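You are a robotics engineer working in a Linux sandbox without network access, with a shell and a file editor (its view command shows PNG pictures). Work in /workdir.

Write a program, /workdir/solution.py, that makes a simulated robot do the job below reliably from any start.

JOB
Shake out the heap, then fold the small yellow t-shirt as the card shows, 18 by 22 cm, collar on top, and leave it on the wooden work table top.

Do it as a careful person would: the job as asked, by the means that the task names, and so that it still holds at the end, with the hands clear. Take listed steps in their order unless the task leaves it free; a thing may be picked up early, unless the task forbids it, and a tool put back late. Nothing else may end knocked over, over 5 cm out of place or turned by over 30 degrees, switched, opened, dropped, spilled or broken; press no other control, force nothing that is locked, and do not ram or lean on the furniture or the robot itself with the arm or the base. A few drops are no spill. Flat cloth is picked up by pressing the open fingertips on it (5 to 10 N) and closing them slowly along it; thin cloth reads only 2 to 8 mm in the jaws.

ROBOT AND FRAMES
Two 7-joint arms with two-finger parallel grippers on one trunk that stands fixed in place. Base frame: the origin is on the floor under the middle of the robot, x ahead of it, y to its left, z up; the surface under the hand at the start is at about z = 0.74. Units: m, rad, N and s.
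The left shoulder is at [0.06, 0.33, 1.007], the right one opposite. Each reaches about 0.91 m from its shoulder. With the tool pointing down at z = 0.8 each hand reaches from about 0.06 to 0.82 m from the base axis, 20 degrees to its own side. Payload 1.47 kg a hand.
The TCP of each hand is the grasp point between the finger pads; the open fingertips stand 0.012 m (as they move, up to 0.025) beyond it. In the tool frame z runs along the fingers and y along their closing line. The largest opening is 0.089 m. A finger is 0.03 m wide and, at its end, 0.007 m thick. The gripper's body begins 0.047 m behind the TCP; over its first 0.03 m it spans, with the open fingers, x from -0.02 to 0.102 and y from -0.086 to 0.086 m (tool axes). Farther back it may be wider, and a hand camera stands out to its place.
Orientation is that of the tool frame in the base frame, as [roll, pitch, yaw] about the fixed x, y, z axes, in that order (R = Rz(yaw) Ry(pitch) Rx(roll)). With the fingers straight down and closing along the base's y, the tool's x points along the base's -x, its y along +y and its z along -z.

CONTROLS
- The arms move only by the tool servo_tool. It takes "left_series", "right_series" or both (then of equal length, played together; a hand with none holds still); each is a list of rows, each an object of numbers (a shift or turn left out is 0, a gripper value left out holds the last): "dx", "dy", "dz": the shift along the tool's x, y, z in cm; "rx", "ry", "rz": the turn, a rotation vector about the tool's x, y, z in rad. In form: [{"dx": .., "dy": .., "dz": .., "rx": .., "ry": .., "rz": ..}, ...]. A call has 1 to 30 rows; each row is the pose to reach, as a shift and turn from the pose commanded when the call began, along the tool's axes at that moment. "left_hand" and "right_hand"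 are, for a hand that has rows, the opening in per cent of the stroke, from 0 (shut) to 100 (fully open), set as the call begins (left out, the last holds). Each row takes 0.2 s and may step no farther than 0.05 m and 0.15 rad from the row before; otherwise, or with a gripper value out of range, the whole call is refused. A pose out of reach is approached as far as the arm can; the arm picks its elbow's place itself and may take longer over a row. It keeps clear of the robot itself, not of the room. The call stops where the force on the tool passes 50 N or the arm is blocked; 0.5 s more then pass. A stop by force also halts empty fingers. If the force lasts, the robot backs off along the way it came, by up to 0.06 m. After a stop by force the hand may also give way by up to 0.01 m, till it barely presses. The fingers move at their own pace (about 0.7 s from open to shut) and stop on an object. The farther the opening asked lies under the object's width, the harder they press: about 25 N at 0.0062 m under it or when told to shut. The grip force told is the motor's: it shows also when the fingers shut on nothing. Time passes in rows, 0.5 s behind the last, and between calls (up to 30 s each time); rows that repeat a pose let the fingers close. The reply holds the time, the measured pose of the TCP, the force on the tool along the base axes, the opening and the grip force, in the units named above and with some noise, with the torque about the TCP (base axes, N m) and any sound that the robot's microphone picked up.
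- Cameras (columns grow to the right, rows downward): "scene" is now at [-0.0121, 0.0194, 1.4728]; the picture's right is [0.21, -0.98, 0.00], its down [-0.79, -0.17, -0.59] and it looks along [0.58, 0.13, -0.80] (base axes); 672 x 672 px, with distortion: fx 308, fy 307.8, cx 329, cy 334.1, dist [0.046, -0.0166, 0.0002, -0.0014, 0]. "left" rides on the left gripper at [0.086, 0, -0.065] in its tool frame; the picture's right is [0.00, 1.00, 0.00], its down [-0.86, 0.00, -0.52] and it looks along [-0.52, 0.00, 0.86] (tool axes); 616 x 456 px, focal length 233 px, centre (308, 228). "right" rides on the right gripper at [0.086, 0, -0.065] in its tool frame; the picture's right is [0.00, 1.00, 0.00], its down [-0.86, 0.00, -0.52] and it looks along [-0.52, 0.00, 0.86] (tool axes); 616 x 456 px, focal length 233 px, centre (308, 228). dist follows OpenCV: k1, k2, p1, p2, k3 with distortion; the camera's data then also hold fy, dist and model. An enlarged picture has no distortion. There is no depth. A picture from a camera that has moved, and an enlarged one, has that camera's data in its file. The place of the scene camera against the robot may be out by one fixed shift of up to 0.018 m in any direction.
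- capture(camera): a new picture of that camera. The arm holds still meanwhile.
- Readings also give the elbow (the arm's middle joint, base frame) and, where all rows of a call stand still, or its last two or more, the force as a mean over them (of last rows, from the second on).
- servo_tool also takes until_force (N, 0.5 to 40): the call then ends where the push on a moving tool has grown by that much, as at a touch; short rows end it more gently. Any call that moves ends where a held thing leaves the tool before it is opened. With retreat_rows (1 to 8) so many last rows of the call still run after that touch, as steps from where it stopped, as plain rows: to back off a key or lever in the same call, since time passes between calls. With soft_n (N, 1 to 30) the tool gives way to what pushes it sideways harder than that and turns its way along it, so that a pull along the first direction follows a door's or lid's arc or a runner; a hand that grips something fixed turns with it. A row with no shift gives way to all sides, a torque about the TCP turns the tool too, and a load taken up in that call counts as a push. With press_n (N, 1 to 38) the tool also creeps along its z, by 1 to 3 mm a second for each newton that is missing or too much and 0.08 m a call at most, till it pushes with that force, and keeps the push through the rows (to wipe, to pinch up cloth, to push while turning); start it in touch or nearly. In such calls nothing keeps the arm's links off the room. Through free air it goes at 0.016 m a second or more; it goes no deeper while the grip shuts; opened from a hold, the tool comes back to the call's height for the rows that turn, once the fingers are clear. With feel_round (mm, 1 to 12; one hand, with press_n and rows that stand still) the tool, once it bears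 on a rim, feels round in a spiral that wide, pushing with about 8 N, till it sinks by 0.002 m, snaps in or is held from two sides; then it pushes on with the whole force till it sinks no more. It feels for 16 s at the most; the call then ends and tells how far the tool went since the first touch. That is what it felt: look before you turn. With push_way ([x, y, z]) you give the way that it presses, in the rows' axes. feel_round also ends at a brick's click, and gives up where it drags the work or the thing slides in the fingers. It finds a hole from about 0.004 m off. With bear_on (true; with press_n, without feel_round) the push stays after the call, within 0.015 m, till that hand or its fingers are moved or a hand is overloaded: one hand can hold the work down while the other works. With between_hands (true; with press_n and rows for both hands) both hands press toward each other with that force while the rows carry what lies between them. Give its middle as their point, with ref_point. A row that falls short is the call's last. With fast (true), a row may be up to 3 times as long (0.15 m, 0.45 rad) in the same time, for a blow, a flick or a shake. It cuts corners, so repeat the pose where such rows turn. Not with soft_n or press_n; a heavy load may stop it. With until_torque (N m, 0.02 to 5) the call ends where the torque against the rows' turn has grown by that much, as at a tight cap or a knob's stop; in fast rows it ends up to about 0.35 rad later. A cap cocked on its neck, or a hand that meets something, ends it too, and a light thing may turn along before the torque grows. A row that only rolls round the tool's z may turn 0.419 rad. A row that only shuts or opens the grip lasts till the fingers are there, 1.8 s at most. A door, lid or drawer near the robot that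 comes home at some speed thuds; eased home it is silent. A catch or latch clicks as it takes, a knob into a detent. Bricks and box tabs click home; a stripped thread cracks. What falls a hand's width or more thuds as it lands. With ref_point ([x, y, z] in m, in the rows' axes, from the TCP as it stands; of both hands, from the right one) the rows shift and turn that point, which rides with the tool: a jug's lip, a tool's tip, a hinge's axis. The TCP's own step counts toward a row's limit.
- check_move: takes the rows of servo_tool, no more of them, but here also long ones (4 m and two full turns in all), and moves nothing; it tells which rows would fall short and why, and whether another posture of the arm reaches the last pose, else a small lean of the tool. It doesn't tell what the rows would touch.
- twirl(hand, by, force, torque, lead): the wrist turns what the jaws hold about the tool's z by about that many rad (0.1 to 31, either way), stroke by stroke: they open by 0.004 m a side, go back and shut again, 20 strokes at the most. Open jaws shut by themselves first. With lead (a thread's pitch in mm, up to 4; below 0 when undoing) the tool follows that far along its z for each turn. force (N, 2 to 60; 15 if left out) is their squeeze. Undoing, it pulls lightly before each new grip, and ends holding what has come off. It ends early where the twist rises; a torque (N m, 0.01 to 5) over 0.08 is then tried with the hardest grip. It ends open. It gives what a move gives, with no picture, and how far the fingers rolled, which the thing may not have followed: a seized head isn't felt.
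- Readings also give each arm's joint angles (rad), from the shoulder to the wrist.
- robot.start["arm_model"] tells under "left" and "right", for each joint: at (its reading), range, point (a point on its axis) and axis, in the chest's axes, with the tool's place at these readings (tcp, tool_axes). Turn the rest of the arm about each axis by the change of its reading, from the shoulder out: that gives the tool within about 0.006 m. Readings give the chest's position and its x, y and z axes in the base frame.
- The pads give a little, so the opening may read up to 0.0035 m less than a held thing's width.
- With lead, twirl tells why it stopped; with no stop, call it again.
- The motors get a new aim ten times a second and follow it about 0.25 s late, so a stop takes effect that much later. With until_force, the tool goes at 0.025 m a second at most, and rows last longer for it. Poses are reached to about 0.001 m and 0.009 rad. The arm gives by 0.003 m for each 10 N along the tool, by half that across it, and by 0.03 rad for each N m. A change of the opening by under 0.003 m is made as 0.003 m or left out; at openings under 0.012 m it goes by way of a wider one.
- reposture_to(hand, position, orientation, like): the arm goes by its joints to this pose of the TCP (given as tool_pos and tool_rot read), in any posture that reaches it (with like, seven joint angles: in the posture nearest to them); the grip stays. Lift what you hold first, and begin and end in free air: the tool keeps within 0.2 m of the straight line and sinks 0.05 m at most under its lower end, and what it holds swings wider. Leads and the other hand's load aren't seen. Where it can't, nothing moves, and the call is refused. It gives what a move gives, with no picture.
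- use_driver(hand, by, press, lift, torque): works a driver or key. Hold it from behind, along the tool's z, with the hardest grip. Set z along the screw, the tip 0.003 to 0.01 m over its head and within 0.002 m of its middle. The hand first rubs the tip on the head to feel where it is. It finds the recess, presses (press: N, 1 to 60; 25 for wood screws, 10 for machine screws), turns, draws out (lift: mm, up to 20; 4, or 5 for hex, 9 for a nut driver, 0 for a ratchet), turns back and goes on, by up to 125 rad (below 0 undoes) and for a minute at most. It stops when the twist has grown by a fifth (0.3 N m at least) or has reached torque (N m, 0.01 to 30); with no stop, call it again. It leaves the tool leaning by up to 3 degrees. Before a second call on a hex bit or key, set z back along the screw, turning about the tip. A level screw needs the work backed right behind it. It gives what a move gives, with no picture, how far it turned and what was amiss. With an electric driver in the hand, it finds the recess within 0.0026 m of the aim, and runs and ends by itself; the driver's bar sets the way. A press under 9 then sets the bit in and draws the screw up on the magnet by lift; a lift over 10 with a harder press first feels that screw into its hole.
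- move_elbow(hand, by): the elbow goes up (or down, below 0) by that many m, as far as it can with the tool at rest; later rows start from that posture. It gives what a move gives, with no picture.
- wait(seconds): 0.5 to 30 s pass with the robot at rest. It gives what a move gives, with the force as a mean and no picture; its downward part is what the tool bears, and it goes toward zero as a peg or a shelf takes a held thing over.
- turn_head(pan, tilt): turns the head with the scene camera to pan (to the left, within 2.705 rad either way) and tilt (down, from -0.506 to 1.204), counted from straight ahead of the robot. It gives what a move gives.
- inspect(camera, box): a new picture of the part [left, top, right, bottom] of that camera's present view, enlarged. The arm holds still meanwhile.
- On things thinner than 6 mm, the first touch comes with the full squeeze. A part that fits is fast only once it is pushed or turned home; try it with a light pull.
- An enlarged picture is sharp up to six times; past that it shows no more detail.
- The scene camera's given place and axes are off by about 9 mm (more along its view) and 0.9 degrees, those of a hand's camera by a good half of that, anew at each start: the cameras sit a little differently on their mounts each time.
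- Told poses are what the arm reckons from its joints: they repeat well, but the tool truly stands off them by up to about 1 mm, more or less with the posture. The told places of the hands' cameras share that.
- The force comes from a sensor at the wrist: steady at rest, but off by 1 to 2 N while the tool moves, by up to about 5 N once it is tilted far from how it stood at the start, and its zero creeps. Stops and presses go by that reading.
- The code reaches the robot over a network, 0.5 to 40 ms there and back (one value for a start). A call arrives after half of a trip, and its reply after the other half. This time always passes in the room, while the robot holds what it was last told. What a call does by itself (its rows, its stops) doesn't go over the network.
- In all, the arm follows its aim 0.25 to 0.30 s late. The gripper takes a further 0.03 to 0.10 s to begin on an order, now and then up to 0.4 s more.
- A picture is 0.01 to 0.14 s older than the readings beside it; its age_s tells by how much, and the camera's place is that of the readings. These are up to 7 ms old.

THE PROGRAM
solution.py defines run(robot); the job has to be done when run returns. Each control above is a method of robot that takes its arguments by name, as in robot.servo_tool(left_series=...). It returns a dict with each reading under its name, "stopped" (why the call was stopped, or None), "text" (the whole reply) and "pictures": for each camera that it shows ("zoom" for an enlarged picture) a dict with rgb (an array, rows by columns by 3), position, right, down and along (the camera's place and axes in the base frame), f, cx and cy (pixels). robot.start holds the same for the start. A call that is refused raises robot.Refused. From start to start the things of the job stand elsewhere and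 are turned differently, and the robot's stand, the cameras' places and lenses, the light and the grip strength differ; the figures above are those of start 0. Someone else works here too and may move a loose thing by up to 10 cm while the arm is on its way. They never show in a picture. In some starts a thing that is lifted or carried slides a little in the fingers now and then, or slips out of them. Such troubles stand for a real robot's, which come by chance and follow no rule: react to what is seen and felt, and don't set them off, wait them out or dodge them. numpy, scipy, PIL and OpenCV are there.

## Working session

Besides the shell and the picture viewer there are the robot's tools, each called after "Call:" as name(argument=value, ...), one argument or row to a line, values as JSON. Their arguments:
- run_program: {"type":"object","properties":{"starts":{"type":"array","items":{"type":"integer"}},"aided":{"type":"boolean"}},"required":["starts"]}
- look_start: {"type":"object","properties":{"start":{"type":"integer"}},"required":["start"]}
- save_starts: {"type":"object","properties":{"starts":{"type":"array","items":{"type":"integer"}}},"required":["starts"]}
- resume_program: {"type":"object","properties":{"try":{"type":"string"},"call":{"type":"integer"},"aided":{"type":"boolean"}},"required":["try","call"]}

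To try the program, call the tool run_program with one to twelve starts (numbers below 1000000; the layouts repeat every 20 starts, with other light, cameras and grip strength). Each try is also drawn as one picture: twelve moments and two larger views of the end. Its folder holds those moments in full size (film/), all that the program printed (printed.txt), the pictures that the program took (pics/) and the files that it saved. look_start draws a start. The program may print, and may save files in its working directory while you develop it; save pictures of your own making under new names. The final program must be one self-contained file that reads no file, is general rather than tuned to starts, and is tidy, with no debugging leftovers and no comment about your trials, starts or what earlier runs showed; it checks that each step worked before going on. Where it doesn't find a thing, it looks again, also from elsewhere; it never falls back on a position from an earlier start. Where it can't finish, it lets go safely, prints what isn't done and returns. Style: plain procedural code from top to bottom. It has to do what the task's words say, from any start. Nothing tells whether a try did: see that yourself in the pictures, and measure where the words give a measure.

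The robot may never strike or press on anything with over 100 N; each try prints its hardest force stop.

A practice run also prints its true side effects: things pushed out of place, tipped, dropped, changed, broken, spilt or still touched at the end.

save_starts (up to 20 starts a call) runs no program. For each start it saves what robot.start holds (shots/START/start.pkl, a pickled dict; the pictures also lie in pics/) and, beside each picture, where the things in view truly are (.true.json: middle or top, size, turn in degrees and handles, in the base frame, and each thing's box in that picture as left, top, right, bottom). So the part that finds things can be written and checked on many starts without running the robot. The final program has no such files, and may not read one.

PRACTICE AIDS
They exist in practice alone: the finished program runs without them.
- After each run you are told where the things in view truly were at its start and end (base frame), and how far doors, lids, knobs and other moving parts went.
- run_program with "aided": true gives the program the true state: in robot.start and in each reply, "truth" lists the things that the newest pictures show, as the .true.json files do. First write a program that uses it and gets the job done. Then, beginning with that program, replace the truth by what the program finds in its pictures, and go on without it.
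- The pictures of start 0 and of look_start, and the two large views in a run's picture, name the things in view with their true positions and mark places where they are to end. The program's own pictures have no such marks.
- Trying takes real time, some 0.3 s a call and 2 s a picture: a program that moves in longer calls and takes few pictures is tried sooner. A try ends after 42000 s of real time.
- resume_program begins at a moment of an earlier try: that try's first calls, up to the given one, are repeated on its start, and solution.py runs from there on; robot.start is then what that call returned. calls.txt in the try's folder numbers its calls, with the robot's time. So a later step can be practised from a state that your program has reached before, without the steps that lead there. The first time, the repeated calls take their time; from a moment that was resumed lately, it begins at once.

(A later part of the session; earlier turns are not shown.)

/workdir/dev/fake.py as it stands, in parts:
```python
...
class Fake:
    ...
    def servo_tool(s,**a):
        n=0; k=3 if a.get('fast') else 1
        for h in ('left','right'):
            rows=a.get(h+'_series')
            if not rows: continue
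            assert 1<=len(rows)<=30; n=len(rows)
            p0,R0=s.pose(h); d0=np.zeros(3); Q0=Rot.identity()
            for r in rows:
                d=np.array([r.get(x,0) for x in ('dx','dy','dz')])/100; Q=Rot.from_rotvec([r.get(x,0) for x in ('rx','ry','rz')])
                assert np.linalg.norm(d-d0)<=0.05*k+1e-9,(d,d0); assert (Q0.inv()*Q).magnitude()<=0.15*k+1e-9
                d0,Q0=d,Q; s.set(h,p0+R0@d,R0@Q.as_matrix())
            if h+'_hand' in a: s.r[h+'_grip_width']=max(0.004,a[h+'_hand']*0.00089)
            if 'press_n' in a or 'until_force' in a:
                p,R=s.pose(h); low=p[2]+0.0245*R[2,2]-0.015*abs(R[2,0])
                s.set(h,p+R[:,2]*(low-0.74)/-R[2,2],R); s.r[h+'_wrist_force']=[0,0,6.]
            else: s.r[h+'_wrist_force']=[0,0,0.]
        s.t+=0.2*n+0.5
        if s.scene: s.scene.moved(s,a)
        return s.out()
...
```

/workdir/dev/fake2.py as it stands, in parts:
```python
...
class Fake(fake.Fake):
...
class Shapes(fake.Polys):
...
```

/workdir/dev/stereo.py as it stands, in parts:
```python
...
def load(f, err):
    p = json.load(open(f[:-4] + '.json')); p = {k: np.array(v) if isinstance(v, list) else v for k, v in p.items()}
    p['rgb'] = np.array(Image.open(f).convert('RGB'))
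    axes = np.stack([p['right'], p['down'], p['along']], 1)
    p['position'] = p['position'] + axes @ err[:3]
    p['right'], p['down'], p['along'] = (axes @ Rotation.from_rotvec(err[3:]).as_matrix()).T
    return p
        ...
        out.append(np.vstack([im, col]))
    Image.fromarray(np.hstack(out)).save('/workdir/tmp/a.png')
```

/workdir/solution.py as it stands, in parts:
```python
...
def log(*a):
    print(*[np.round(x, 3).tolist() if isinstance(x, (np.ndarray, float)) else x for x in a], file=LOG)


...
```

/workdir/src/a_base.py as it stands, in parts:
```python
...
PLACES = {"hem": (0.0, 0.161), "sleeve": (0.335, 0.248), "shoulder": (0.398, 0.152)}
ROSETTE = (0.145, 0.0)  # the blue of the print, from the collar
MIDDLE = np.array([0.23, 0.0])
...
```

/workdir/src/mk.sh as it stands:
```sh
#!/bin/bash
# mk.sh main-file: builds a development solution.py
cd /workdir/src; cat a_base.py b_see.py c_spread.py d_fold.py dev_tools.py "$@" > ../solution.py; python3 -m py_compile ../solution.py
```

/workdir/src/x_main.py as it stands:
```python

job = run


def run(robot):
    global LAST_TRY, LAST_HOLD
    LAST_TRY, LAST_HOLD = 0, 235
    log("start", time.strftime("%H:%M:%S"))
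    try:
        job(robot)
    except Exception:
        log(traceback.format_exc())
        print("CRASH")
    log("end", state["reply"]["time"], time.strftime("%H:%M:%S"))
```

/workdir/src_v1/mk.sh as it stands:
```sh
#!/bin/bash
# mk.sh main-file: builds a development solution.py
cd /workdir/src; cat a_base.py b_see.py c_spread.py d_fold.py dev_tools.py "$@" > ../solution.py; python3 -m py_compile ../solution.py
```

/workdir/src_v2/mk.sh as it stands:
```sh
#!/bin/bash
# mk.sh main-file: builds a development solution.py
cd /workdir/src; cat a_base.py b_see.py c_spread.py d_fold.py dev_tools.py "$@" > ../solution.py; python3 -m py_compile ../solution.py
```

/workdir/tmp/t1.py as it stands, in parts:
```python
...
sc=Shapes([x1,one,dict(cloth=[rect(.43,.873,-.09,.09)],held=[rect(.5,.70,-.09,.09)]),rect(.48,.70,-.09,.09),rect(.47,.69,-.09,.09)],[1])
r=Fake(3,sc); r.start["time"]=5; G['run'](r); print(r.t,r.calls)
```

```bash
cd /workdir; ls runs/016_start3 runs/015_start3 runs/009_start3; cat runs/016_start3/log.txt | cut -c1-260 | head -60
```

```text
runs/009_start3:
calls.txt
d01_flat.jpg
d02_flat.jpg
d03_side.jpg
d04_side_held.jpg
d05_one.jpg
d06_one.jpg
d07_side.jpg
d08_side.jpg
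d09_side_held.jpg
d10_two.jpg
d11_two.jpg
d12_strip.jpg
d13_midway.jpg
d14_midway.jpg
film
film.png
log.txt
m01_flat.npz
m03_side.npz
m05_one.npz
m07_side.npz
m08_side.npz
m10_two.npz
m12_strip.npz
m13_midway.npz
pics
printed.txt
solution.py

runs/015_start3:
calls.txt
d01_strip.jpg
d02_midway.jpg
d03_midway.jpg
d04_hem_held.jpg
d05_three.jpg
d06_three.jpg
d07_packet.jpg
d08_pinched.jpg
d09_hanging.jpg
d10_end.jpg
d11_end.jpg
film
film.png
log.txt
m01_strip.npz
m02_midway.npz
m05_three.npz
m07_packet.npz
m10_end.npz
pics
printed.txt
solution.py

runs/016_start3:
calls.txt
d01_end.jpg
d02_end.jpg
film
film.png
log.txt
m01_end.npz
pics
printed.txt
solution.py
start 13:47:05
      servo 6 rows 2.7 s 9 real   GAP 0.138
      servo 5 rows 1.6 s 29 real   GAP 0.138
pat sides t 233.9 | l [0.61, 0.072, 0.751] F [-0.3, 0.2, 4.5] w 0.0224 | r [0.625, -0.045, 0.752] F [-1.3, -0.1, 6.0] w 0.0224
        Q [1.038, 0.857, -0.794, 1.648, 0.846, 0.944, 1.59] [0.929, 0.885, -0.667, 1.496, 0.738, 0.983, 1.48]
     T H [[0.454, -0.03, 0.753], [0.465, 0.025, 0.76]] S [[0.539, -0.057, 0.749], [0.54, 0.028, 0.76]] N [0.463, -0.004, 0.756] open 0.25 top 0.78 {}
      servo 2 rows 1.7 s 28 real   GAP 0.138
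up t 235.6 | l [0.611, 0.073, 0.807] F [0.2, 0.2, -0.3] w 0.0228 | r [0.623, -0.045, 0.807] F [-0.2, 0.2, -0.2] w 0.0224
        Q [1.068, 0.766, -0.85, 1.632, 0.761, 1.035, 1.653] [0.948, 0.794, -0.705, 1.484, 0.67, 1.075, 1.524]
     T H [[0.453, -0.03, 0.753], [0.464, 0.025, 0.76]] S [[0.538, -0.057, 0.749], [0.539, 0.028, 0.76]] N [0.462, -0.004, 0.755] open 0.25 top 0.778 {}
      servo 12 rows 3.0 s 10 real   
      servo 4 rows 1.3 s 21 real   
pat t 239.9 | l [0.4, 0.459, 1.12] F [0.2, 0.2, -0.2] w 0.0488 | r [0.616, 0.014, 0.752] F [-0.2, 0.2, 2.3] w 0.0485
        Q [1.065, -0.763, -0.85, 1.838, -0.564, 1.822, 0.52] [0.857, 0.911, -0.443, 1.325, 0.412, 0.998, 0.223]
     T H [[0.454, -0.03, 0.753], [0.465, 0.025, 0.76]] S [[0.539, -0.057, 0.749], [0.54, 0.028, 0.76]] N [0.462, -0.004, 0.755] open 0.25 top 0.779 {}
      servo 2 rows 1.1 s 23 real   
up t 241.0 | l [0.4, 0.459, 1.12] F [0.3, 0.0, -0.2] w 0.0488 | r [0.616, 0.013, 0.799] F [0.0, 0.0, -0.4] w 0.0485
        Q [1.065, -0.763, -0.85, 1.838, -0.564, 1.822, 0.52] [0.862, 0.829, -0.457, 1.326, 0.382, 1.066, 0.234]
     T H [[0.454, -0.03, 0.753], [0.464, 0.025, 0.76]] S [[0.539, -0.057, 0.749], [0.539, 0.028, 0.76]] N [0.462, -0.004, 0.755] open 0.25 top 0.778 {}
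      servo 4 rows 1.4 s 19 real   
pat t 242.4 | l [0.4, 0.459, 1.12] F [0.2, 0.2, -0.2] w 0.0488 | r [0.573, 0.009, 0.752] F [-0.4, -0.1, 3.2] w 0.0488
        Q [1.065, -0.763, -0.85, 1.838, -0.564, 1.822, 0.52] [0.93, 0.768, -0.435, 1.576, 0.391, 0.881, 0.239]
     T H [[0.453, -0.03, 0.753], [0.465, 0.025, 0.76]] S [[0.538, -0.057, 0.748], [0.541, 0.029, 0.753]] N [0.463, -0.003, 0.754] open 0.25 top 0.778 {}
      servo 2 rows 0.9 s 21 real   
up t 243.3 | l [0.4, 0.459, 1.12] F [0.3, 0.2, -0.3] w 0.0488 | r [0.572, 0.007, 0.797] F [0.2, 0.4, -0.3] w 0.0485
        Q [1.065, -0.763, -0.85, 1.838, -0.564, 1.822, 0.52] [0.967, 0.698, -0.492, 1.564, 0.377, 0.976, 0.246]
     T H [[0.453, -0.03, 0.753], [0.463, 0.025, 0.76]] S [[0.538, -0.057, 0.749], [0.54, 0.028, 0.759]] N [0.462, -0.004, 0.754] open 0.25 top 0.776 {}
      servo 4 rows 1.4 s 4 real   
      servo 1 rows 0.7 s 2 real   
look t 245.4 | l [0.559, 0.147, 1.1] F [0.4, 0.0, -0.1] w 0.0887 | r [0.561, -0.151, 1.102] F [0.4, 0.2, 0.1] w 0.0883
        Q [1.552, -0.185, -1.042, 1.785, -0.333, 1.166, 0.578] [1.183, -0.119, -0.731, 1.787, -0.244, 1.147, 0.513]
     T H [[0.453, -0.03, 0.753], [0.463, 0.025, 0.76]] S [[0.538, -0.057, 0.749], [0.54, 0.028, 0.759]] N [0.462, -0.004, 0.754] open 0.25 top 0.776 {}
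## end frame [0.441, -0.007] 0.12
   L [0.086, 0.089, 0.09, 0.089, 0.088, 0.088, 0.089, 0.089, 0.09, 0.092, 0.078]
   R [-0.084, -0.09, -0.089, -0.087, -0.088, -0.09, -0.09, -0.089, -0.089, -0.091, -0.077]
   near [0.002, -0.001, -0.003, -0.001, -0.0, 0.002, 0.003, 0.003, 0.007]
   far [0.206, 0.212, 0.213, 0.213, 0.212, 0.212, 0.212, 0.211, 0.207]
   widths [0.177, 0.179] length 0.214 print 457
end 13:49:59
```

```bash
cd /workdir; python3 - <<'E'
import numpy as np
for f in ['runs/016_start3/m01_end.npz','runs/015_start3/m10_end.npz']:
    d=np.load(f); ink=d['ink']; o=np.array([0.441,-0.007]); a=0.12
    R=np.array([[np.cos(a),np.sin(a)],[-np.sin(a),np.cos(a)]])
    l=(ink-o)@R.T; print(len(ink), l.mean(0), l.min(0), l.max(0))
E
cat > tmp/t6.py <<'E'
import sys,os; sys.path.insert(0,'/workdir/dev'); os.chdir('/workdir/tmp/fake'); os.system('rm -f *.jpg *.npz')
from fake2 import *
G={}; exec(open('/workdir/solution.py').read(),G)
P=G['PATTERN']; rect=lambda a,b,c,d:[(a,c),(b,c),(b,d),(a,d)]
def once(fit):
    fit=np.array(fit); e=G['rim'](P); d=G['beyond'](fit,e)[:,None]; n=G['way'](fit[3])
    return dict(cloth=[G['placed'](fit,e-np.maximum(d,0)*n),G['placed'](fit,e-(d+np.maximum(d,0))*n)])
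heap=[(0.48,0.16),(0.55,0.26),(0.66,0.2),(0.65,0.05),(0.55,0.08)]
line=[(0.54,-0.3),(0.6,-0.05),(0.58,0.1),(0.5,0.07),(0.47,0.0)]
line2=[(0.54,-0.3),(0.6,-0.05),(0.56,0.2),(0.5,0.07),(0.47,0.0)]
diag=once([0.69,0.0,np.pi/2+0.876,2.45,0.07])
hemst=once([0.64,0.02,5.08,1.18,0.08])
x1=P+(0.438,0)
one=x1.copy(); one[:,1]=np.maximum(one[:,1],-0.09)
fold=[x1,one,dict(cloth=[rect(.438,.881,-.09,.09)],held=[rect(.5,.67,-.09,.09)]),rect(.45,.68,-.09,.09),dict(cloth=[rect(.45,.67,-.09,.09)],ink=[rect(.58,.62,-.02,.02)])]
shapes={'a':[heap,line,line2,diag,(0.88,0)-P]+fold,'b':[heap,line,hemst,(0.88,0)-P]+fold,'c':fold}[sys.argv[1]]
sc=Shapes(shapes,[0])
r=Fake(3,sc); G['run'](r); print(r.t,r.calls)
E
sed -i 's/max(0.004,a/max(getattr(s,"thick",0.004),a/; s/shut=any(r.r\[h+._grip_width.\]<0.005/shut=any(r.r[h+"_grip_width"]<0.007/' dev/fake.py; sed -i 's/^r=Fake(3,sc);/r=Fake(3,sc); r.thick=0.006;/' tmp/t6.py
src/mk.sh x_main.py; timeout 500 python3 tmp/t6.py c 2>&1 | head -40; grep -v "Q \[\|servo\|  T H" tmp/fake/log.txt | cut -c1-200 | head -100
```

```text
457 [0.15154562 0.00060869] [ 0.11295514 -0.0258147 ] [0.17879016 0.02652962]
551 [0.14983552 0.00270847] [ 0.1105609  -0.03002536] [0.17895936 0.03471152]
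  gap 18 0.13 [ 0.45 -0.05  0.78] [0.76 0.03 0.78]
   near 19 31 6 [0.46 0.06 0.95] [ 0.53 -0.01  0.99] 0.106 [-0.42  0.16  0.89  2.57 -0.95 -0.19  1.41] [ 0.72  1.13 -0.28  1.03 -0.22  0.52  0.82]
  gap 19 0.106 [0.43 0.02 0.86] [0.73 0.07 0.87]
  gap 20 0.139 [0.44 0.18 0.89] [ 0.74 -0.11  0.89]
  gap 24 0.137 [0.77 0.24 0.78] [0.45 0.15 0.78]
  gap 28 0.114 [ 0.76 -0.03  0.79] [0.45 0.04 0.78]
  gap 29 0.133 [ 0.73 -0.07  0.87] [ 0.43 -0.02  0.86]
  gap 33 0.149 [0.44 0.07 0.88] [ 0.44 -0.07  0.88]
  gap 34 0.139 [0.44 0.06 0.78] [ 0.44 -0.06  0.78]
  gap 35 0.136 [0.44 0.06 0.77] [ 0.44 -0.06  0.77]
  gap 36 0.136 [0.44 0.06 0.77] [ 0.44 -0.06  0.77]
  gap 37 0.138 [0.51 0.06 0.91] [ 0.51 -0.06  0.91]
  gap 38 0.138 [0.61 0.06 0.8 ] [ 0.61 -0.06  0.8 ]
  gap 39 0.138 [0.65 0.07 0.89] [ 0.65 -0.07  0.89]
  gap 42 0.149 [0.64 0.07 0.89] [ 0.64 -0.07  0.89]
  gap 43 0.139 [0.63 0.06 0.79] [ 0.63 -0.06  0.79]
  gap 44 0.135 [0.63 0.06 0.77] [ 0.63 -0.06  0.77]
  gap 45 0.135 [0.63 0.06 0.77] [ 0.63 -0.06  0.77]
  gap 46 0.137 [0.71 0.06 1.01] [ 0.71 -0.06  1.01]
  gap 47 0.137 [0.49 0.06 0.79] [ 0.49 -0.06  0.79]
  gap 48 0.137 [0.44 0.06 0.87] [ 0.44 -0.07  0.87]
  gap 51 0.138 [0.63 0.06 0.87] [ 0.63 -0.06  0.87]
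   near 52 21 23 [0.56 0.07 0.9 ] [ 0.63 -0.01  0.91] 0.109 [0.41 0.5  0.06 1.88 0.09 0.72 1.97] [0.46 0.75 0.04 1.37 0.07 0.97 2.03]
   near 52 23 23 [0.56 0.07 0.88] [ 0.63 -0.01  0.87] 0.107 [0.41 0.5  0.06 1.88 0.09 0.72 1.97] [0.46 0.81 0.05 1.39 0.07 0.9  2.02]
   near 52 23 21 [0.56 0.07 0.88] [ 0.63 -0.01  0.87] 0.109 [0.41 0.5  0.06 1.88 0.09 0.72 1.97] [0.46 0.83 0.05 1.4  0.07 0.86 2.02]
   near 52 23 21 [0.56 0.07 0.88] [ 0.63 -0.01  0.87] 0.109 [0.41 0.5  0.06 1.88 0.09 0.72 1.97] [0.46 0.83 0.05 1.4  0.07 0.86 2.02]
   near 52 23 21 [0.56 0.07 0.88] [ 0.63 -0.01  0.87] 0.109 [0.41 0.5  0.06 1.88 0.09 0.72 1.97] [0.46 0.83 0.05 1.4  0.07 0.86 2.02]
   near 52 23 23 [0.56 0.07 0.88] [ 0.63 -0.01  0.88] 0.107 [0.41 0.5  0.06 1.88 0.09 0.72 1.97] [0.46 0.79 0.05 1.39 0.07 0.92 2.02]
   near 52 21 23 [0.56 0.07 0.9 ] [ 0.63 -0.01  0.91] 0.109 [0.41 0.5  0.06 1.88 0.09 0.72 1.97] [0.46 0.75 0.05 1.37 0.07 0.97 2.03]
   near 52 21 23 [0.56 0.07 0.9 ] [ 0.6  -0.01  0.91] 0.09 [0.41 0.5  0.06 1.88 0.09 0.72 1.97] [0.48 0.64 0.05 1.55 0.07 0.9  2.05]
   near 52 21 23 [0.56 0.07 0.9 ] [ 0.56 -0.01  0.91] 0.081 [0.41 0.5  0.06 1.88 0.09 0.72 1.97] [0.5  0.55 0.06 1.71 0.08 0.84 2.07]
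   near 52 23 23 [0.56 0.07 0.88] [ 0.56 -0.01  0.87] 0.08 [0.41 0.5  0.06 1.88 0.09 0.72 1.97] [0.5  0.62 0.05 1.73 0.08 0.75 2.06]
   near 52 23 21 [0.56 0.07 0.88] [ 0.56 -0.01  0.87] 0.081 [0.41 0.5  0.06 1.88 0.09 0.72 1.97] [0.5  0.65 0.05 1.73 0.08 0.72 2.06]
   near 52 23 21 [0.56 0.07 0.88] [ 0.56 -0.01  0.87] 0.081 [0.41 0.5  0.06 1.88 0.09 0.72 1.97] [0.5  0.65 0.05 1.73 0.08 0.72 2.06]
   near 52 23 21 [0.56 0.07 0.88] [ 0.56 -0.01  0.87] 0.081 [0.41 0.5  0.06 1.88 0.09 0.72 1.97] [0.5  0.65 0.05 1.73 0.08 0.72 2.06]
   near 52 23 23 [0.56 0.07 0.88] [ 0.56 -0.01  0.88] 0.079 [0.41 0.5  0.06 1.88 0.09 0.72 1.97] [0.5  0.6  0.05 1.72 0.08 0.77 2.06]
   near 52 21 23 [0.56 0.07 0.9 ] [ 0.56 -0.01  0.91] 0.081 [0.41 0.5  0.06 1.88 0.09 0.72 1.97] [0.51 0.55 0.05 1.71 0.08 0.84 2.07]
   near 52 21 23 [0.56 0.07 0.9 ] [ 0.56 -0.04  0.91] 0.111 [0.41 0.5  0.06 1.88 0.09 0.72 1.97] [0.47 0.5  0.05 1.79 0.09 0.81 2.02]
  gap 52 0.079 [0.56 0.06 0.8 ] [ 0.56 -0.06  0.8 ]
  gap 53 0.138 [0.49 0.06 0.83] [ 0.49 -0.06  0.83]
start 13:59:12
   mount [-90.0, 53.0, 90.75, 53.0] [-0.176, -0.015, 0.126, 0.014, -0.048, 0.013] 0.002
   mount [-90.0, 53.0, 90.75, 53.0] [-0.176, -0.015, 0.126, 0.014, -0.048, 0.013] 0.002
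look t 3.4 | l [0.62, 0.15, 1.1] F [0, 0, 0.0] w 0.089 | r [0.62, -0.15, 1.1] F [0, 0, 0.0] w 0.089
edge 0.404
touch t 8.9 | l [0.524, 0.3, 0.74] F [0, 0, 6.0] w 0.026699999999999998 | r [0.4, -0.46, 1.12] F [0, 0, 0.0] w 0.026699999999999998
table 0.742
look t 11.8 | l [0.62, 0.15, 1.102] F [0, 0, 0.0] w 0.089 | r [0.62, -0.15, 1.102] F [0, 0, 0.0] w 0.089
== ['heap'] 0.995 [0.666, -0.0, -0.006, 5.805, 0.236] 13:59:13
   ready? 0.002 0.005 [0.033, 0.031] -0.006 -0.0 0
## flat frame [0.435, -0.001] -0.0
   L [0.162, 0.162, 0.162, 0.162, 0.162, 0.162, 0.162, 0.162, 0.162, 0.162, 0.162, 0.162, 0.162, 0.21, 0.224, 0.236, 0.246, 0.232, 0.206, 0.18, 0.134, 0.078]
   R [-0.162, -0.162, -0.162, -0.162, -0.162, -0.16, -0.162, -0.162, -0.162, -0.162, -0.162, -0.162, -0.162, -0.21, -0.222, -0.234, -0.246, -0.234, -0.208, -0.182, -0.138, -0.086]
   near [0.0, 0.0, 0.0, 0.0, 0.0, -0.0, -0.0, -0.0, -0.0]
   far [0.428, 0.442, 0.442, 0.436, 0.432, 0.434, 0.442, 0.444, 0.43]
   side left u 0.018 jaws 0.152 width 0.09
   side right u 0.335 jaws 0.239 width 0.09
  pressed t 15.9 | l [0.457, -0.153, 0.741] F [0, 0, 6.0] w 0.0356 | r [0.773, -0.24, 0.741] F [0, 0, 6.0] w 0.0356
  closed t 17.0 | l [0.457, -0.153, 0.741] F [0, 0, 6.0] w 0.006 | r [0.774, -0.24, 0.741] F [0, 0, 6.0] w 0.006
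  folded t 20.2 | l [0.456, -0.057, 0.764] F [0, 0, 0.0] w 0.006 | r [0.773, 0.03, 0.764] F [0, 0, 0.0] w 0.006
  released t 22.1 | l [0.439, 0.004, 0.845] F [0, 0, 0.0] w 0.040049999999999995 | r [0.748, 0.07, 0.846] F [0, 0, 0.0] w 0.040049999999999995
look t 25.2 | l [0.62, 0.15, 1.102] F [0, 0, 0.0] w 0.089 | r [0.62, -0.15, 1.102] F [0, 0, 0.0] w 0.089
## one frame [0.435, -0.001] 0.0
   L [0.162, 0.162, 0.162, 0.162, 0.162, 0.162, 0.162, 0.162, 0.162, 0.162, 0.162, 0.162, 0.162, 0.21, 0.222, 0.234, 0.246, 0.236, 0.208, 0.182, 0.138, 0.088]
   R [-0.092, -0.092, -0.092, -0.09, -0.092, -0.09, -0.092, -0.09, -0.092, -0.09, -0.092, -0.092, -0.09, -0.09, -0.09, -0.09, -0.09, -0.09, -0.09, -0.09, -0.084, -0.076]
   near [-0.0, -0.0, -0.0, -0.0, 0.0, 0.0, 0.0, 0.0, 0.0]
   far [0.426, 0.442, 0.442, 0.436, 0.432, 0.436, 0.442, 0.442, 0.428]
   crease [-0.092, -0.09] 0.002
   side right u 0.018 jaws 0.152 width 0.088
   side left u 0.334 jaws 0.24 width 0.09
  pressed t 29.3 | l [0.772, 0.239, 0.741] F [0, 0, 6.0] w 0.0356 | r [0.457, 0.151, 0.741] F [0, 0, 6.0] w 0.0356
  closed t 30.4 | l [0.773, 0.239, 0.741] F [0, 0, 6.0] w 0.006 | r [0.457, 0.151, 0.741] F [0, 0, 6.0] w 0.006
  folded t 33.6 | l [0.772, -0.033, 0.77] F [0, 0, 0.0] w 0.006 | r [0.456, 0.052, 0.764] F [0, 0, 0.0] w 0.006
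  released t 35.5 | l [0.746, -0.073, 0.852] F [0, 0, 0.0] w 0.040049999999999995 | r [0.439, -0.009, 0.845] F [0, 0, 0.0] w 0.040049999999999995
look t 38.6 | l [0.62, 0.15, 1.102] F [0, 0, 0.0] w 0.089 | r [0.62, -0.15, 1.102] F [0, 0, 0.0] w 0.089
## two frame [0.437, -0.001] -0.001
   L [0.092, 0.092, 0.09, 0.09, 0.09, 0.092, 0.09, 0.09, 0.09, 0.09, 0.09, 0.09, 0.09, 0.09, 0.09, 0.09, 0.09, 0.09, 0.09, 0.09, 0.09, 0.09]
   R [-0.092, -0.092, -0.088, -0.09, -0.088, -0.09, -0.09, -0.09, -0.088, -0.09, -0.09, -0.09, -0.09, -0.088, -0.088, -0.09, -0.088, -0.09, -0.09, -0.09, -0.09, -0.09]
   near [0.0, 0.0, 0.0, 0.0, -0.0, -0.0, -0.0, -0.0, -0.0]
   far [0.442, 0.442, 0.442, 0.442, 0.442, 0.442, 0.442, 0.442, 0.442]
   widths [0.18, 0.18]
  pressed t 42.9 | l [0.446, 0.057, 0.741] F [0, 0, 6.0] w 0.0356 | r [0.446, -0.059, 0.741] F [0, 0, 6.0] w 0.0356
  closed t 44.0 | l [0.446, 0.058, 0.741] F [0, 0, 6.0] w 0.006 | r [0.446, -0.059, 0.741] F [0, 0, 6.0] w 0.006
   collar seen 0.265
  folded t 48.4 | l [0.614, 0.058, 0.774] F [0, 0, 0.0] w 0.006 | r [0.614, -0.06, 0.774] F [0, 0, 0.0] w 0.006
  released t 50.3 | l [0.649, 0.063, 0.864] F [0, 0, 0.0] w 0.040049999999999995 | r [0.649, -0.064, 0.864] F [0, 0, 0.0] w 0.040049999999999995
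look t 52.7 | l [0.54, 0.15, 1.102] F [0, 0, 0.0] w 0.089 | r [0.54, -0.15, 1.102] F [0, 0, 0.0] w 0.089
## three frame [0.451, -0.001] 0.004
   L [0.088, 0.088, 0.088, 0.088, 0.088, 0.087, 0.087, 0.087, 0.087, 0.087, 0.087]
   R [-0.088, -0.088, -0.088, -0.086, -0.088, -0.087, -0.087, -0.089, -0.087, -0.089, -0.089]
   near [-0.0, -0.0, -0.0, -0.0, -0.0, 0.0, 0.0, 0.0, 0.0]
   far [0.228, 0.228, 0.228, 0.228, 0.228, 0.228, 0.228, 0.228, 0.228]
   widths [0.176, 0.174] length 0.228
  pressed t 57.0 | l [0.629, 0.057, 0.741] F [0, 0, 6.0] w 0.0445 | r [0.63, -0.058, 0.741] F [0, 0, 6.0] w 0.0445
  closed t 58.1 | l [0.629, 0.057, 0.741] F [0, 0, 6.0] w 0.006 | r [0.63, -0.058, 0.741] F [0, 0, 6.0] w 0.006
  hanging t 60.6 | l [0.724, 0.059, 0.992] F [0, 0, 0.0] w 0.006 | r [0.724, -0.059, 0.992] F [0, 0, 0.0] w 0.006
  turned t 63.1 | l [0.504, 0.058, 0.764] F [0, 0, 0.0] w 0.006 | r [0.504, -0.06, 0.764] F [0, 0, 0.0] w 0.006
  released t 65.0 | l [0.451, 0.062, 0.85] F [0, 0, 0.0] w 0.04895 | r [0.452, -0.064, 0.85] F [0, 0, 0.0] w 0.04895
look t 67.4 | l [0.55, 0.15, 1.102] F [0, 0, 0.0] w 0.089 | r [0.55, -0.15, 1.102] F [0, 0, 0.0] w 0.089
## four frame [0.451, -0.001] 0.001
   L [0.088, 0.088, 0.086, 0.086, 0.088, 0.086, 0.086, 0.088, 0.086, 0.086, 0.088]
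   R [-0.088, -0.086, -0.086, -0.086, -0.086, -0.086, -0.086, -0.086, -0.086, -0.086, -0.086]
   near [-0.0, -0.0, -0.0, -0.0, -0.0, 0.0, 0.0, 0.0, 0.0]
   far [0.218, 0.218, 0.218, 0.218, 0.218, 0.218, 0.218, 0.218, 0.218]
look t 80.3 | l [0.55, 0.15, 1.102] F [0, 0, 0.0] w 0.089 | r [0.55, -0.15, 1.102] F [0, 0, 0.0] w 0.089
## end frame [0.449, -0.001] 0.005
   L [0.088, 0.088, 0.088, 0.088, 0.088, 0.088, 0.088, 0.088, 0.087, 0.087, 0.087]
   R [-0.088, -0.088, -0.088, -0.086, -0.088, -0.088, -0.086, -0.089, -0.087, -0.089, -0.087]
   near [-0.0, -0.0, -0.0, -0.0, -0.0, 0.0, 0.0, 0.0, 0.0]
   far [0.22, 0.22, 0.22, 0.22, 0.22, 0.22, 0.22, 0.22, 0.22]
   END widths [0.176, 0.175] length 0.221 stray 0.001 skew 0.001 rosette [0.15, -0.0]
RESULT []
end 82.4 13:59:14
```

```bash
cd /workdir; grep GAP tmp/fake/log.txt | awk '{print $NF}' | sort -n | head -3; sed -i 's/^ROSETTE = (0.145, 0.0)  /ROSETTE = (0.15, 0.0)   /' src/a_base.py; src/mk.sh x_main.py; for k in a b; do echo "=== $k"; timeout 250 python3 tmp/t6.py $k 2>&1 | grep -v "gap\|near" | head -30; grep  "==\|GAP\|ready\|RESULT\|TROUBLE\|Error\|FAULT\|^end" tmp/fake/log.txt | cut -c1-200 | head -40; done
```

```text
0.126
0.126
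0.130
=== a
The folded shirt measures 17.5 by 22.0 cm.
The shirt is folded.
179.99999999999997 123
== ['heap'] 0.371 [0.449, 0.101, 6.027, 4.711, -0.0] 13:59:24
   ready? 0.332 0.251 [-0.137, -0.218] -0.256 0.101 0
== ['heap', 'line'] 0.391 [0.457, -0.036, 1.278, 1.571, 0.0] 13:59:24
   ready? 0.272 0.255 [-0.168, 0.14] 1.278 -0.036 0
== ['heap', 'line', 'corners'] 0.436 [0.623, -0.012, 1.869, 4.713, -0.0] 13:59:25
   ready? 0.269 0.26 [0.133, 0.441] 1.869 -0.012 0
== ['heap', 'line', 'corners', 'line'] 0.991 [0.689, -0.002, 2.447, 2.449, 0.068] 13:59:25
   ready? 0.21 0.039 [0.359, 0.565] 2.447 -0.002 0
== ['heap', 'line', 'corners', 'line', 'shoulders'] 0.992 [0.648, -0.0, 3.142, 0.183, 0.222] 13:59:26
   ready? 0.002 0.005 [0.474, 0.474] -3.141 -0.0 0
== ['heap', 'line', 'corners', 'line', 'shoulders', 'shoulders'] 0.995 [0.666, -0.0, -0.004, 0.034, 0.409] 13:59:26
   ready? 0.002 0.005 [0.033, 0.031] -0.004 -0.0 0
      servo 5 rows 1.5 s 0 real   GAP 0.130
      servo 4 rows 1.3 s 0 real   GAP 0.132
      servo 4 rows 1.3 s 0 real   GAP 0.139
      servo 3 rows 1.1 s 0 real   GAP 0.140
      servo 6 rows 1.7 s 0 real   GAP 0.126
      servo 7 rows 1.9 s 0 real   GAP 0.126
      servo 5 rows 1.5 s 0 real   GAP 0.131
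      servo 4 rows 1.3 s 0 real   GAP 0.133
      servo 4 rows 1.3 s 0 real   GAP 0.140
      servo 3 rows 1.1 s 0 real   GAP 0.141
      servo 6 rows 1.7 s 0 real   GAP 0.131
      servo 7 rows 1.9 s 0 real   GAP 0.131
      servo 6 rows 1.7 s 0 real   GAP 0.149
      servo 4 rows 1.3 s 0 real   GAP 0.139
      servo 4 rows 1.3 s 0 real   GAP 0.139
      servo 3 rows 1.1 s 0 real   GAP 0.136
      servo 11 rows 2.7 s 0 real   GAP 0.138
      servo 6 rows 1.7 s 0 real   GAP 0.138
      servo 7 rows 1.9 s 0 real   GAP 0.138
      servo 6 rows 1.7 s 0 real   GAP 0.149
      servo 4 rows 1.3 s 0 real   GAP 0.139
      servo 4 rows 1.3 s 0 real   GAP 0.139
      servo 3 rows 1.1 s 0 real   GAP 0.135
      servo 10 rows 2.5 s 0 real   GAP 0.137
      servo 10 rows 2.5 s 0 real   GAP 0.137
      servo 7 rows 1.9 s 0 real   GAP 0.138
      servo 6 rows 1.7 s 0 real   GAP 0.138
      servo 30 rows 6.5 s 0 real   GAP 0.138
=== b
The folded shirt measures 17.5 by 22.1 cm.
The shirt is folded.
169.3 122
== ['heap'] 0.371 [0.449, 0.101, 6.027, 4.711, -0.0] 13:59:29
   ready? 0.332 0.251 [-0.137, -0.218] -0.256 0.101 0
== ['heap', 'line'] 0.391 [0.457, -0.036, 1.278, 1.571, 0.0] 13:59:29
   ready? 0.272 0.255 [-0.168, 0.14] 1.278 -0.036 0
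== ['heap', 'line', 'corners'] 0.989 [0.639, 0.019, 5.078, 1.188, 0.08] 13:59:29
   ready? 0.071 0.188 [0.303, 0.003] -1.205 0.019 0
== ['heap', 'line', 'corners', 'corners'] 0.991 [0.648, -0.0, 3.142, 0.172, 0.222] 13:59:30
   ready? 0.002 0.005 [0.474, 0.474] -3.141 -0.0 0
== ['heap', 'line', 'corners', 'corners', 'shoulders'] 0.995 [0.666, -0.001, -0.004, 0.045, 0.406] 13:59:30
   ready? 0.002 0.005 [0.033, 0.031] -0.004 -0.001 0
      servo 5 rows 1.5 s 0 real   GAP 0.130
      servo 4 rows 1.3 s 0 real   GAP 0.132
      servo 4 rows 1.3 s 0 real   GAP 0.139
      servo 3 rows 1.1 s 0 real   GAP 0.140
      servo 6 rows 1.7 s 0 real   GAP 0.126
      servo 7 rows 1.9 s 0 real   GAP 0.126
      servo 5 rows 1.5 s 0 real   GAP 0.131
      servo 4 rows 1.3 s 0 real   GAP 0.133
      servo 4 rows 1.3 s 0 real   GAP 0.140
      servo 3 rows 1.1 s 0 real   GAP 0.141
      servo 6 rows 1.7 s 0 real   GAP 0.131
      servo 7 rows 1.9 s 0 real   GAP 0.131
      servo 6 rows 1.7 s 0 real   GAP 0.149
      servo 4 rows 1.3 s 0 real   GAP 0.139
      servo 4 rows 1.3 s 0 real   GAP 0.139
      servo 3 rows 1.1 s 0 real   GAP 0.136
      servo 11 rows 2.7 s 0 real   GAP 0.138
      servo 6 rows 1.7 s 0 real   GAP 0.138
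      servo 7 rows 1.9 s 0 real   GAP 0.138
      servo 6 rows 1.7 s 0 real   GAP 0.149
      servo 4 rows 1.3 s 0 real   GAP 0.139
      servo 4 rows 1.3 s 0 real   GAP 0.139
      servo 3 rows 1.1 s 0 real   GAP 0.135
      servo 10 rows 2.5 s 0 real   GAP 0.137
      servo 10 rows 2.5 s 0 real   GAP 0.137
      servo 7 rows 1.9 s 0 real   GAP 0.138
      servo 6 rows 1.7 s 0 real   GAP 0.138
      servo 30 rows 6.5 s 0 real   GAP 0.138
      servo 9 rows 2.3 s 0 real   GAP 0.138
RESULT []
```

```bash
cd /workdir; ls runs/008_*/m*.npz runs/007*/m*.npz 2>/dev/null; grep -h "^==\|laid\|released" runs/008_start0/log.txt | cut -c1-200 | head -30
```

```text
runs/007_start3/m01_flat.npz
runs/007_start3/m04_flat.npz
runs/007_start3/m06_side.npz
runs/007_start3/m09_side.npz
runs/008_start0/m01_line.npz
runs/008_start0/m02_line.npz
runs/008_start0/m03_corners.npz
runs/008_start0/m05_corners.npz
runs/008_start0/m07_shoulders.npz
runs/008_start0/m10_swap.npz
runs/008_start0/m12_last.npz
runs/008_start1/m01_line.npz
runs/008_start1/m02_line.npz
runs/008_start1/m03_corners.npz
runs/008_start1/m05_line.npz
runs/008_start1/m06_line.npz
runs/008_start1/m07_corners.npz
runs/008_start1/m09_corners.npz
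runs/008_start1/m11_last.npz
runs/008_start2/m01_line.npz
runs/008_start2/m02_line.npz
runs/008_start2/m03_corners.npz
runs/008_start2/m05_line.npz
runs/008_start2/m06_line.npz
runs/008_start2/m07_line.npz
runs/008_start2/m08_corners.npz
runs/008_start2/m10_last.npz
runs/008_start4/m01_line.npz
runs/008_start4/m02_line.npz
runs/008_start4/m03_corners.npz
runs/008_start4/m05_line.npz
runs/008_start4/m06_corners.npz
runs/008_start4/m08_line.npz
runs/008_start4/m09_line.npz
runs/008_start4/m10_last.npz
== ['heap'] 0.416 [0.652, 0.196, 2.185, 4.712, -0.0] [(np.float64(0.416), [2.19, 4.71, -0.0]), (np.float64(0.414), [2.35, 1.57, -0.0]), (np.float64(0.409), [5.26, 4.71, 0.0])] 10:13:44
  released t 43.9 | l [0.536, -0.266, 0.854] F [0.0, -0.6, -0.5] w 0.0489 | r [0.4, -0.46, 1.119] F [0.1, -0.1, -0.2] w 0.0351
== ['heap', 'line'] 0.667 [0.607, -0.077, 1.587, 4.712, 0.0] [(np.float64(0.667), [1.59, 4.71, 0.0]), (np.float64(0.658), [1.84, 1.57, 0.0]), (np.float64(0.599), [5.97, 0.26, -0.01])] 10:25:14
  released t 68.9 | l [0.541, -0.269, 0.859] F [0.1, 0.0, 0.6] w 0.0491 | r [0.401, -0.46, 1.119] F [0.1, 0.1, -0.3] w 0.0356
== ['heap', 'line', 'line'] 0.797 [0.425, -0.068, 1.901, 1.572, 0.001] [(np.float64(0.797), [1.9, 1.57, 0.0]), (np.float64(0.781), [3.99, 5.95, -0.0]), (np.float64(0.771), [6.24, 3.65, -0.0])] 10:34:5
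  laid t 95.0 | l [0.772, 0.239, 0.758] F [0.2, -2.4, 0.4] w 0.0032 | r [0.772, -0.24, 0.757] F [0.2, 2.1, 0.6] w 0.0036
  released t 97.6 | l [0.768, 0.24, 0.856] F [-0.3, -0.2, -0.3] w 0.0484 | r [0.767, -0.242, 0.857] F [0.0, 0.2, 0.1] w 0.0484
== ['heap', 'line', 'line', 'corners'] 0.899 [0.804, 0.026, 4.993, 1.43, 0.002] [(np.float64(0.899), [4.99, 1.43, 0.0]), (np.float64(0.895), [4.72, 1.7, 0.0]), (np.float64(0.892), [1.24, 5.18, 0.02])]
  laid t 122.6 | l [0.773, 0.181, 0.759] F [0.4, -2.5, 0.4] w 0.0028 | r [0.773, -0.181, 0.758] F [-0.4, 2.3, 0.6] w 0.0032
  released t 125.2 | l [0.766, 0.182, 0.856] F [-0.2, 0.0, 0.0] w 0.0491 | r [0.766, -0.182, 0.856] F [0.1, 0.1, -0.2] w 0.0484
== ['heap', 'line', 'line', 'corners', 'corners'] 0.912 [0.632, -0.022, 1.904, 4.225, 0.166] [(np.float64(0.912), [1.9, 4.23, 0.17]), (np.float64(0.911), [1.9, 4.23, 0.17]), (np.float64(0.904), [1.89,
  released t 149.9 | l [0.764, 0.029, 0.856] F [0.6, 0.3, 0.6] w 0.0489 | r [0.453, 0.008, 0.856] F [0.0, -0.1, 0.0] w 0.0491
  laid t 172.1 | l [0.809, 0.164, 0.76] F [0.0, -0.3, -0.4] w 0.002 | r [0.808, -0.165, 0.758] F [0.1, 0.4, -0.5] w 0.002
  released t 174.7 | l [0.796, 0.167, 0.856] F [0.0, -0.1, 0.3] w 0.0491 | r [0.796, -0.167, 0.855] F [0.2, 0.0, 0.0] w 0.0489
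== ['heap', 'line', 'line', 'corners', 'corners', 'shoulders'] 0.96 [0.661, -0.003, -0.032, 1.797, 0.217] [(np.float64(0.96), [-0.03, 1.8, 0.22]), (np.float64(0.96), [-0.04, 5.82, 0.23]), (np.float64(
```

```bash
cd /workdir; cat > tmp/t7.py <<'E'
import sys,os,glob,re; os.chdir('/workdir/tmp/fake')
import numpy as np, cv2
G={}; exec(open('/workdir/solution.py').read(),G)
G['state'].update(edge=0.404,table=0.74)
tiles=[]
for run in sorted(glob.glob('/workdir/runs/008_*')):
    L=open(run+'/log.txt').read().split('\n')
    held=[]; cur=[]; prev=None
    for l in L:
        m=re.match(r'\s+(laid|released) t .*\| l (\[.*?\]) .*\| r (\[.*?\])',l)
        if m:
            a,b=np.array(eval(m[2]))[:2],np.array(eval(m[3]))[:2]
            if m[1]=='released': cur=[p for p in (a,b) if abs(p[1])<0.4]
        if l.startswith('=='): held.append(cur)
        if 'TROUBLE' in l: cur=[]
    ms=[f for f in sorted(glob.glob(run+'/m*.npz')) if 'swap' not in f]
    for f,h in zip(ms,held):
        d=np.load(f); shirt=dict(mask=d['mask'],outline=d['outline'],print=d['ink'])
        G['state']['held']=h
        ends,c,depth=G['corners'](shirt)
        im=cv2.cvtColor(d['mask'].astype(np.uint8)*150,cv2.COLOR_GRAY2BGR)
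        px=lambda p:(int((G['LEFT']-p[1])/0.002),int((G['FAR']-p[0])/0.002))
        for k,e in enumerate(ends): cv2.circle(im,px(e),7,(0,0,255) if k==0 else (0,255,255),2)
        cv2.circle(im,px(c),7,(0,255,0),2)
        im=np.ascontiguousarray(im[:,100:460]); cv2.putText(im,f[-28:-4].split('start')[-1]+' %.2f'%depth,(3,18),0,0.6,(255,255,255),1)
        tiles.append(im)
while len(tiles)%6: tiles.append(tiles[0]*0)
cv2.imwrite('/workdir/tmp/a.png',cv2.resize(np.vstack([np.hstack(tiles[i:i+6]) for i in range(0,len(tiles),6)]),None,fx=0.75,fy=0.75))
E
python3 tmp/t7.py 2>&1 | head
```

```text
(no output)
```

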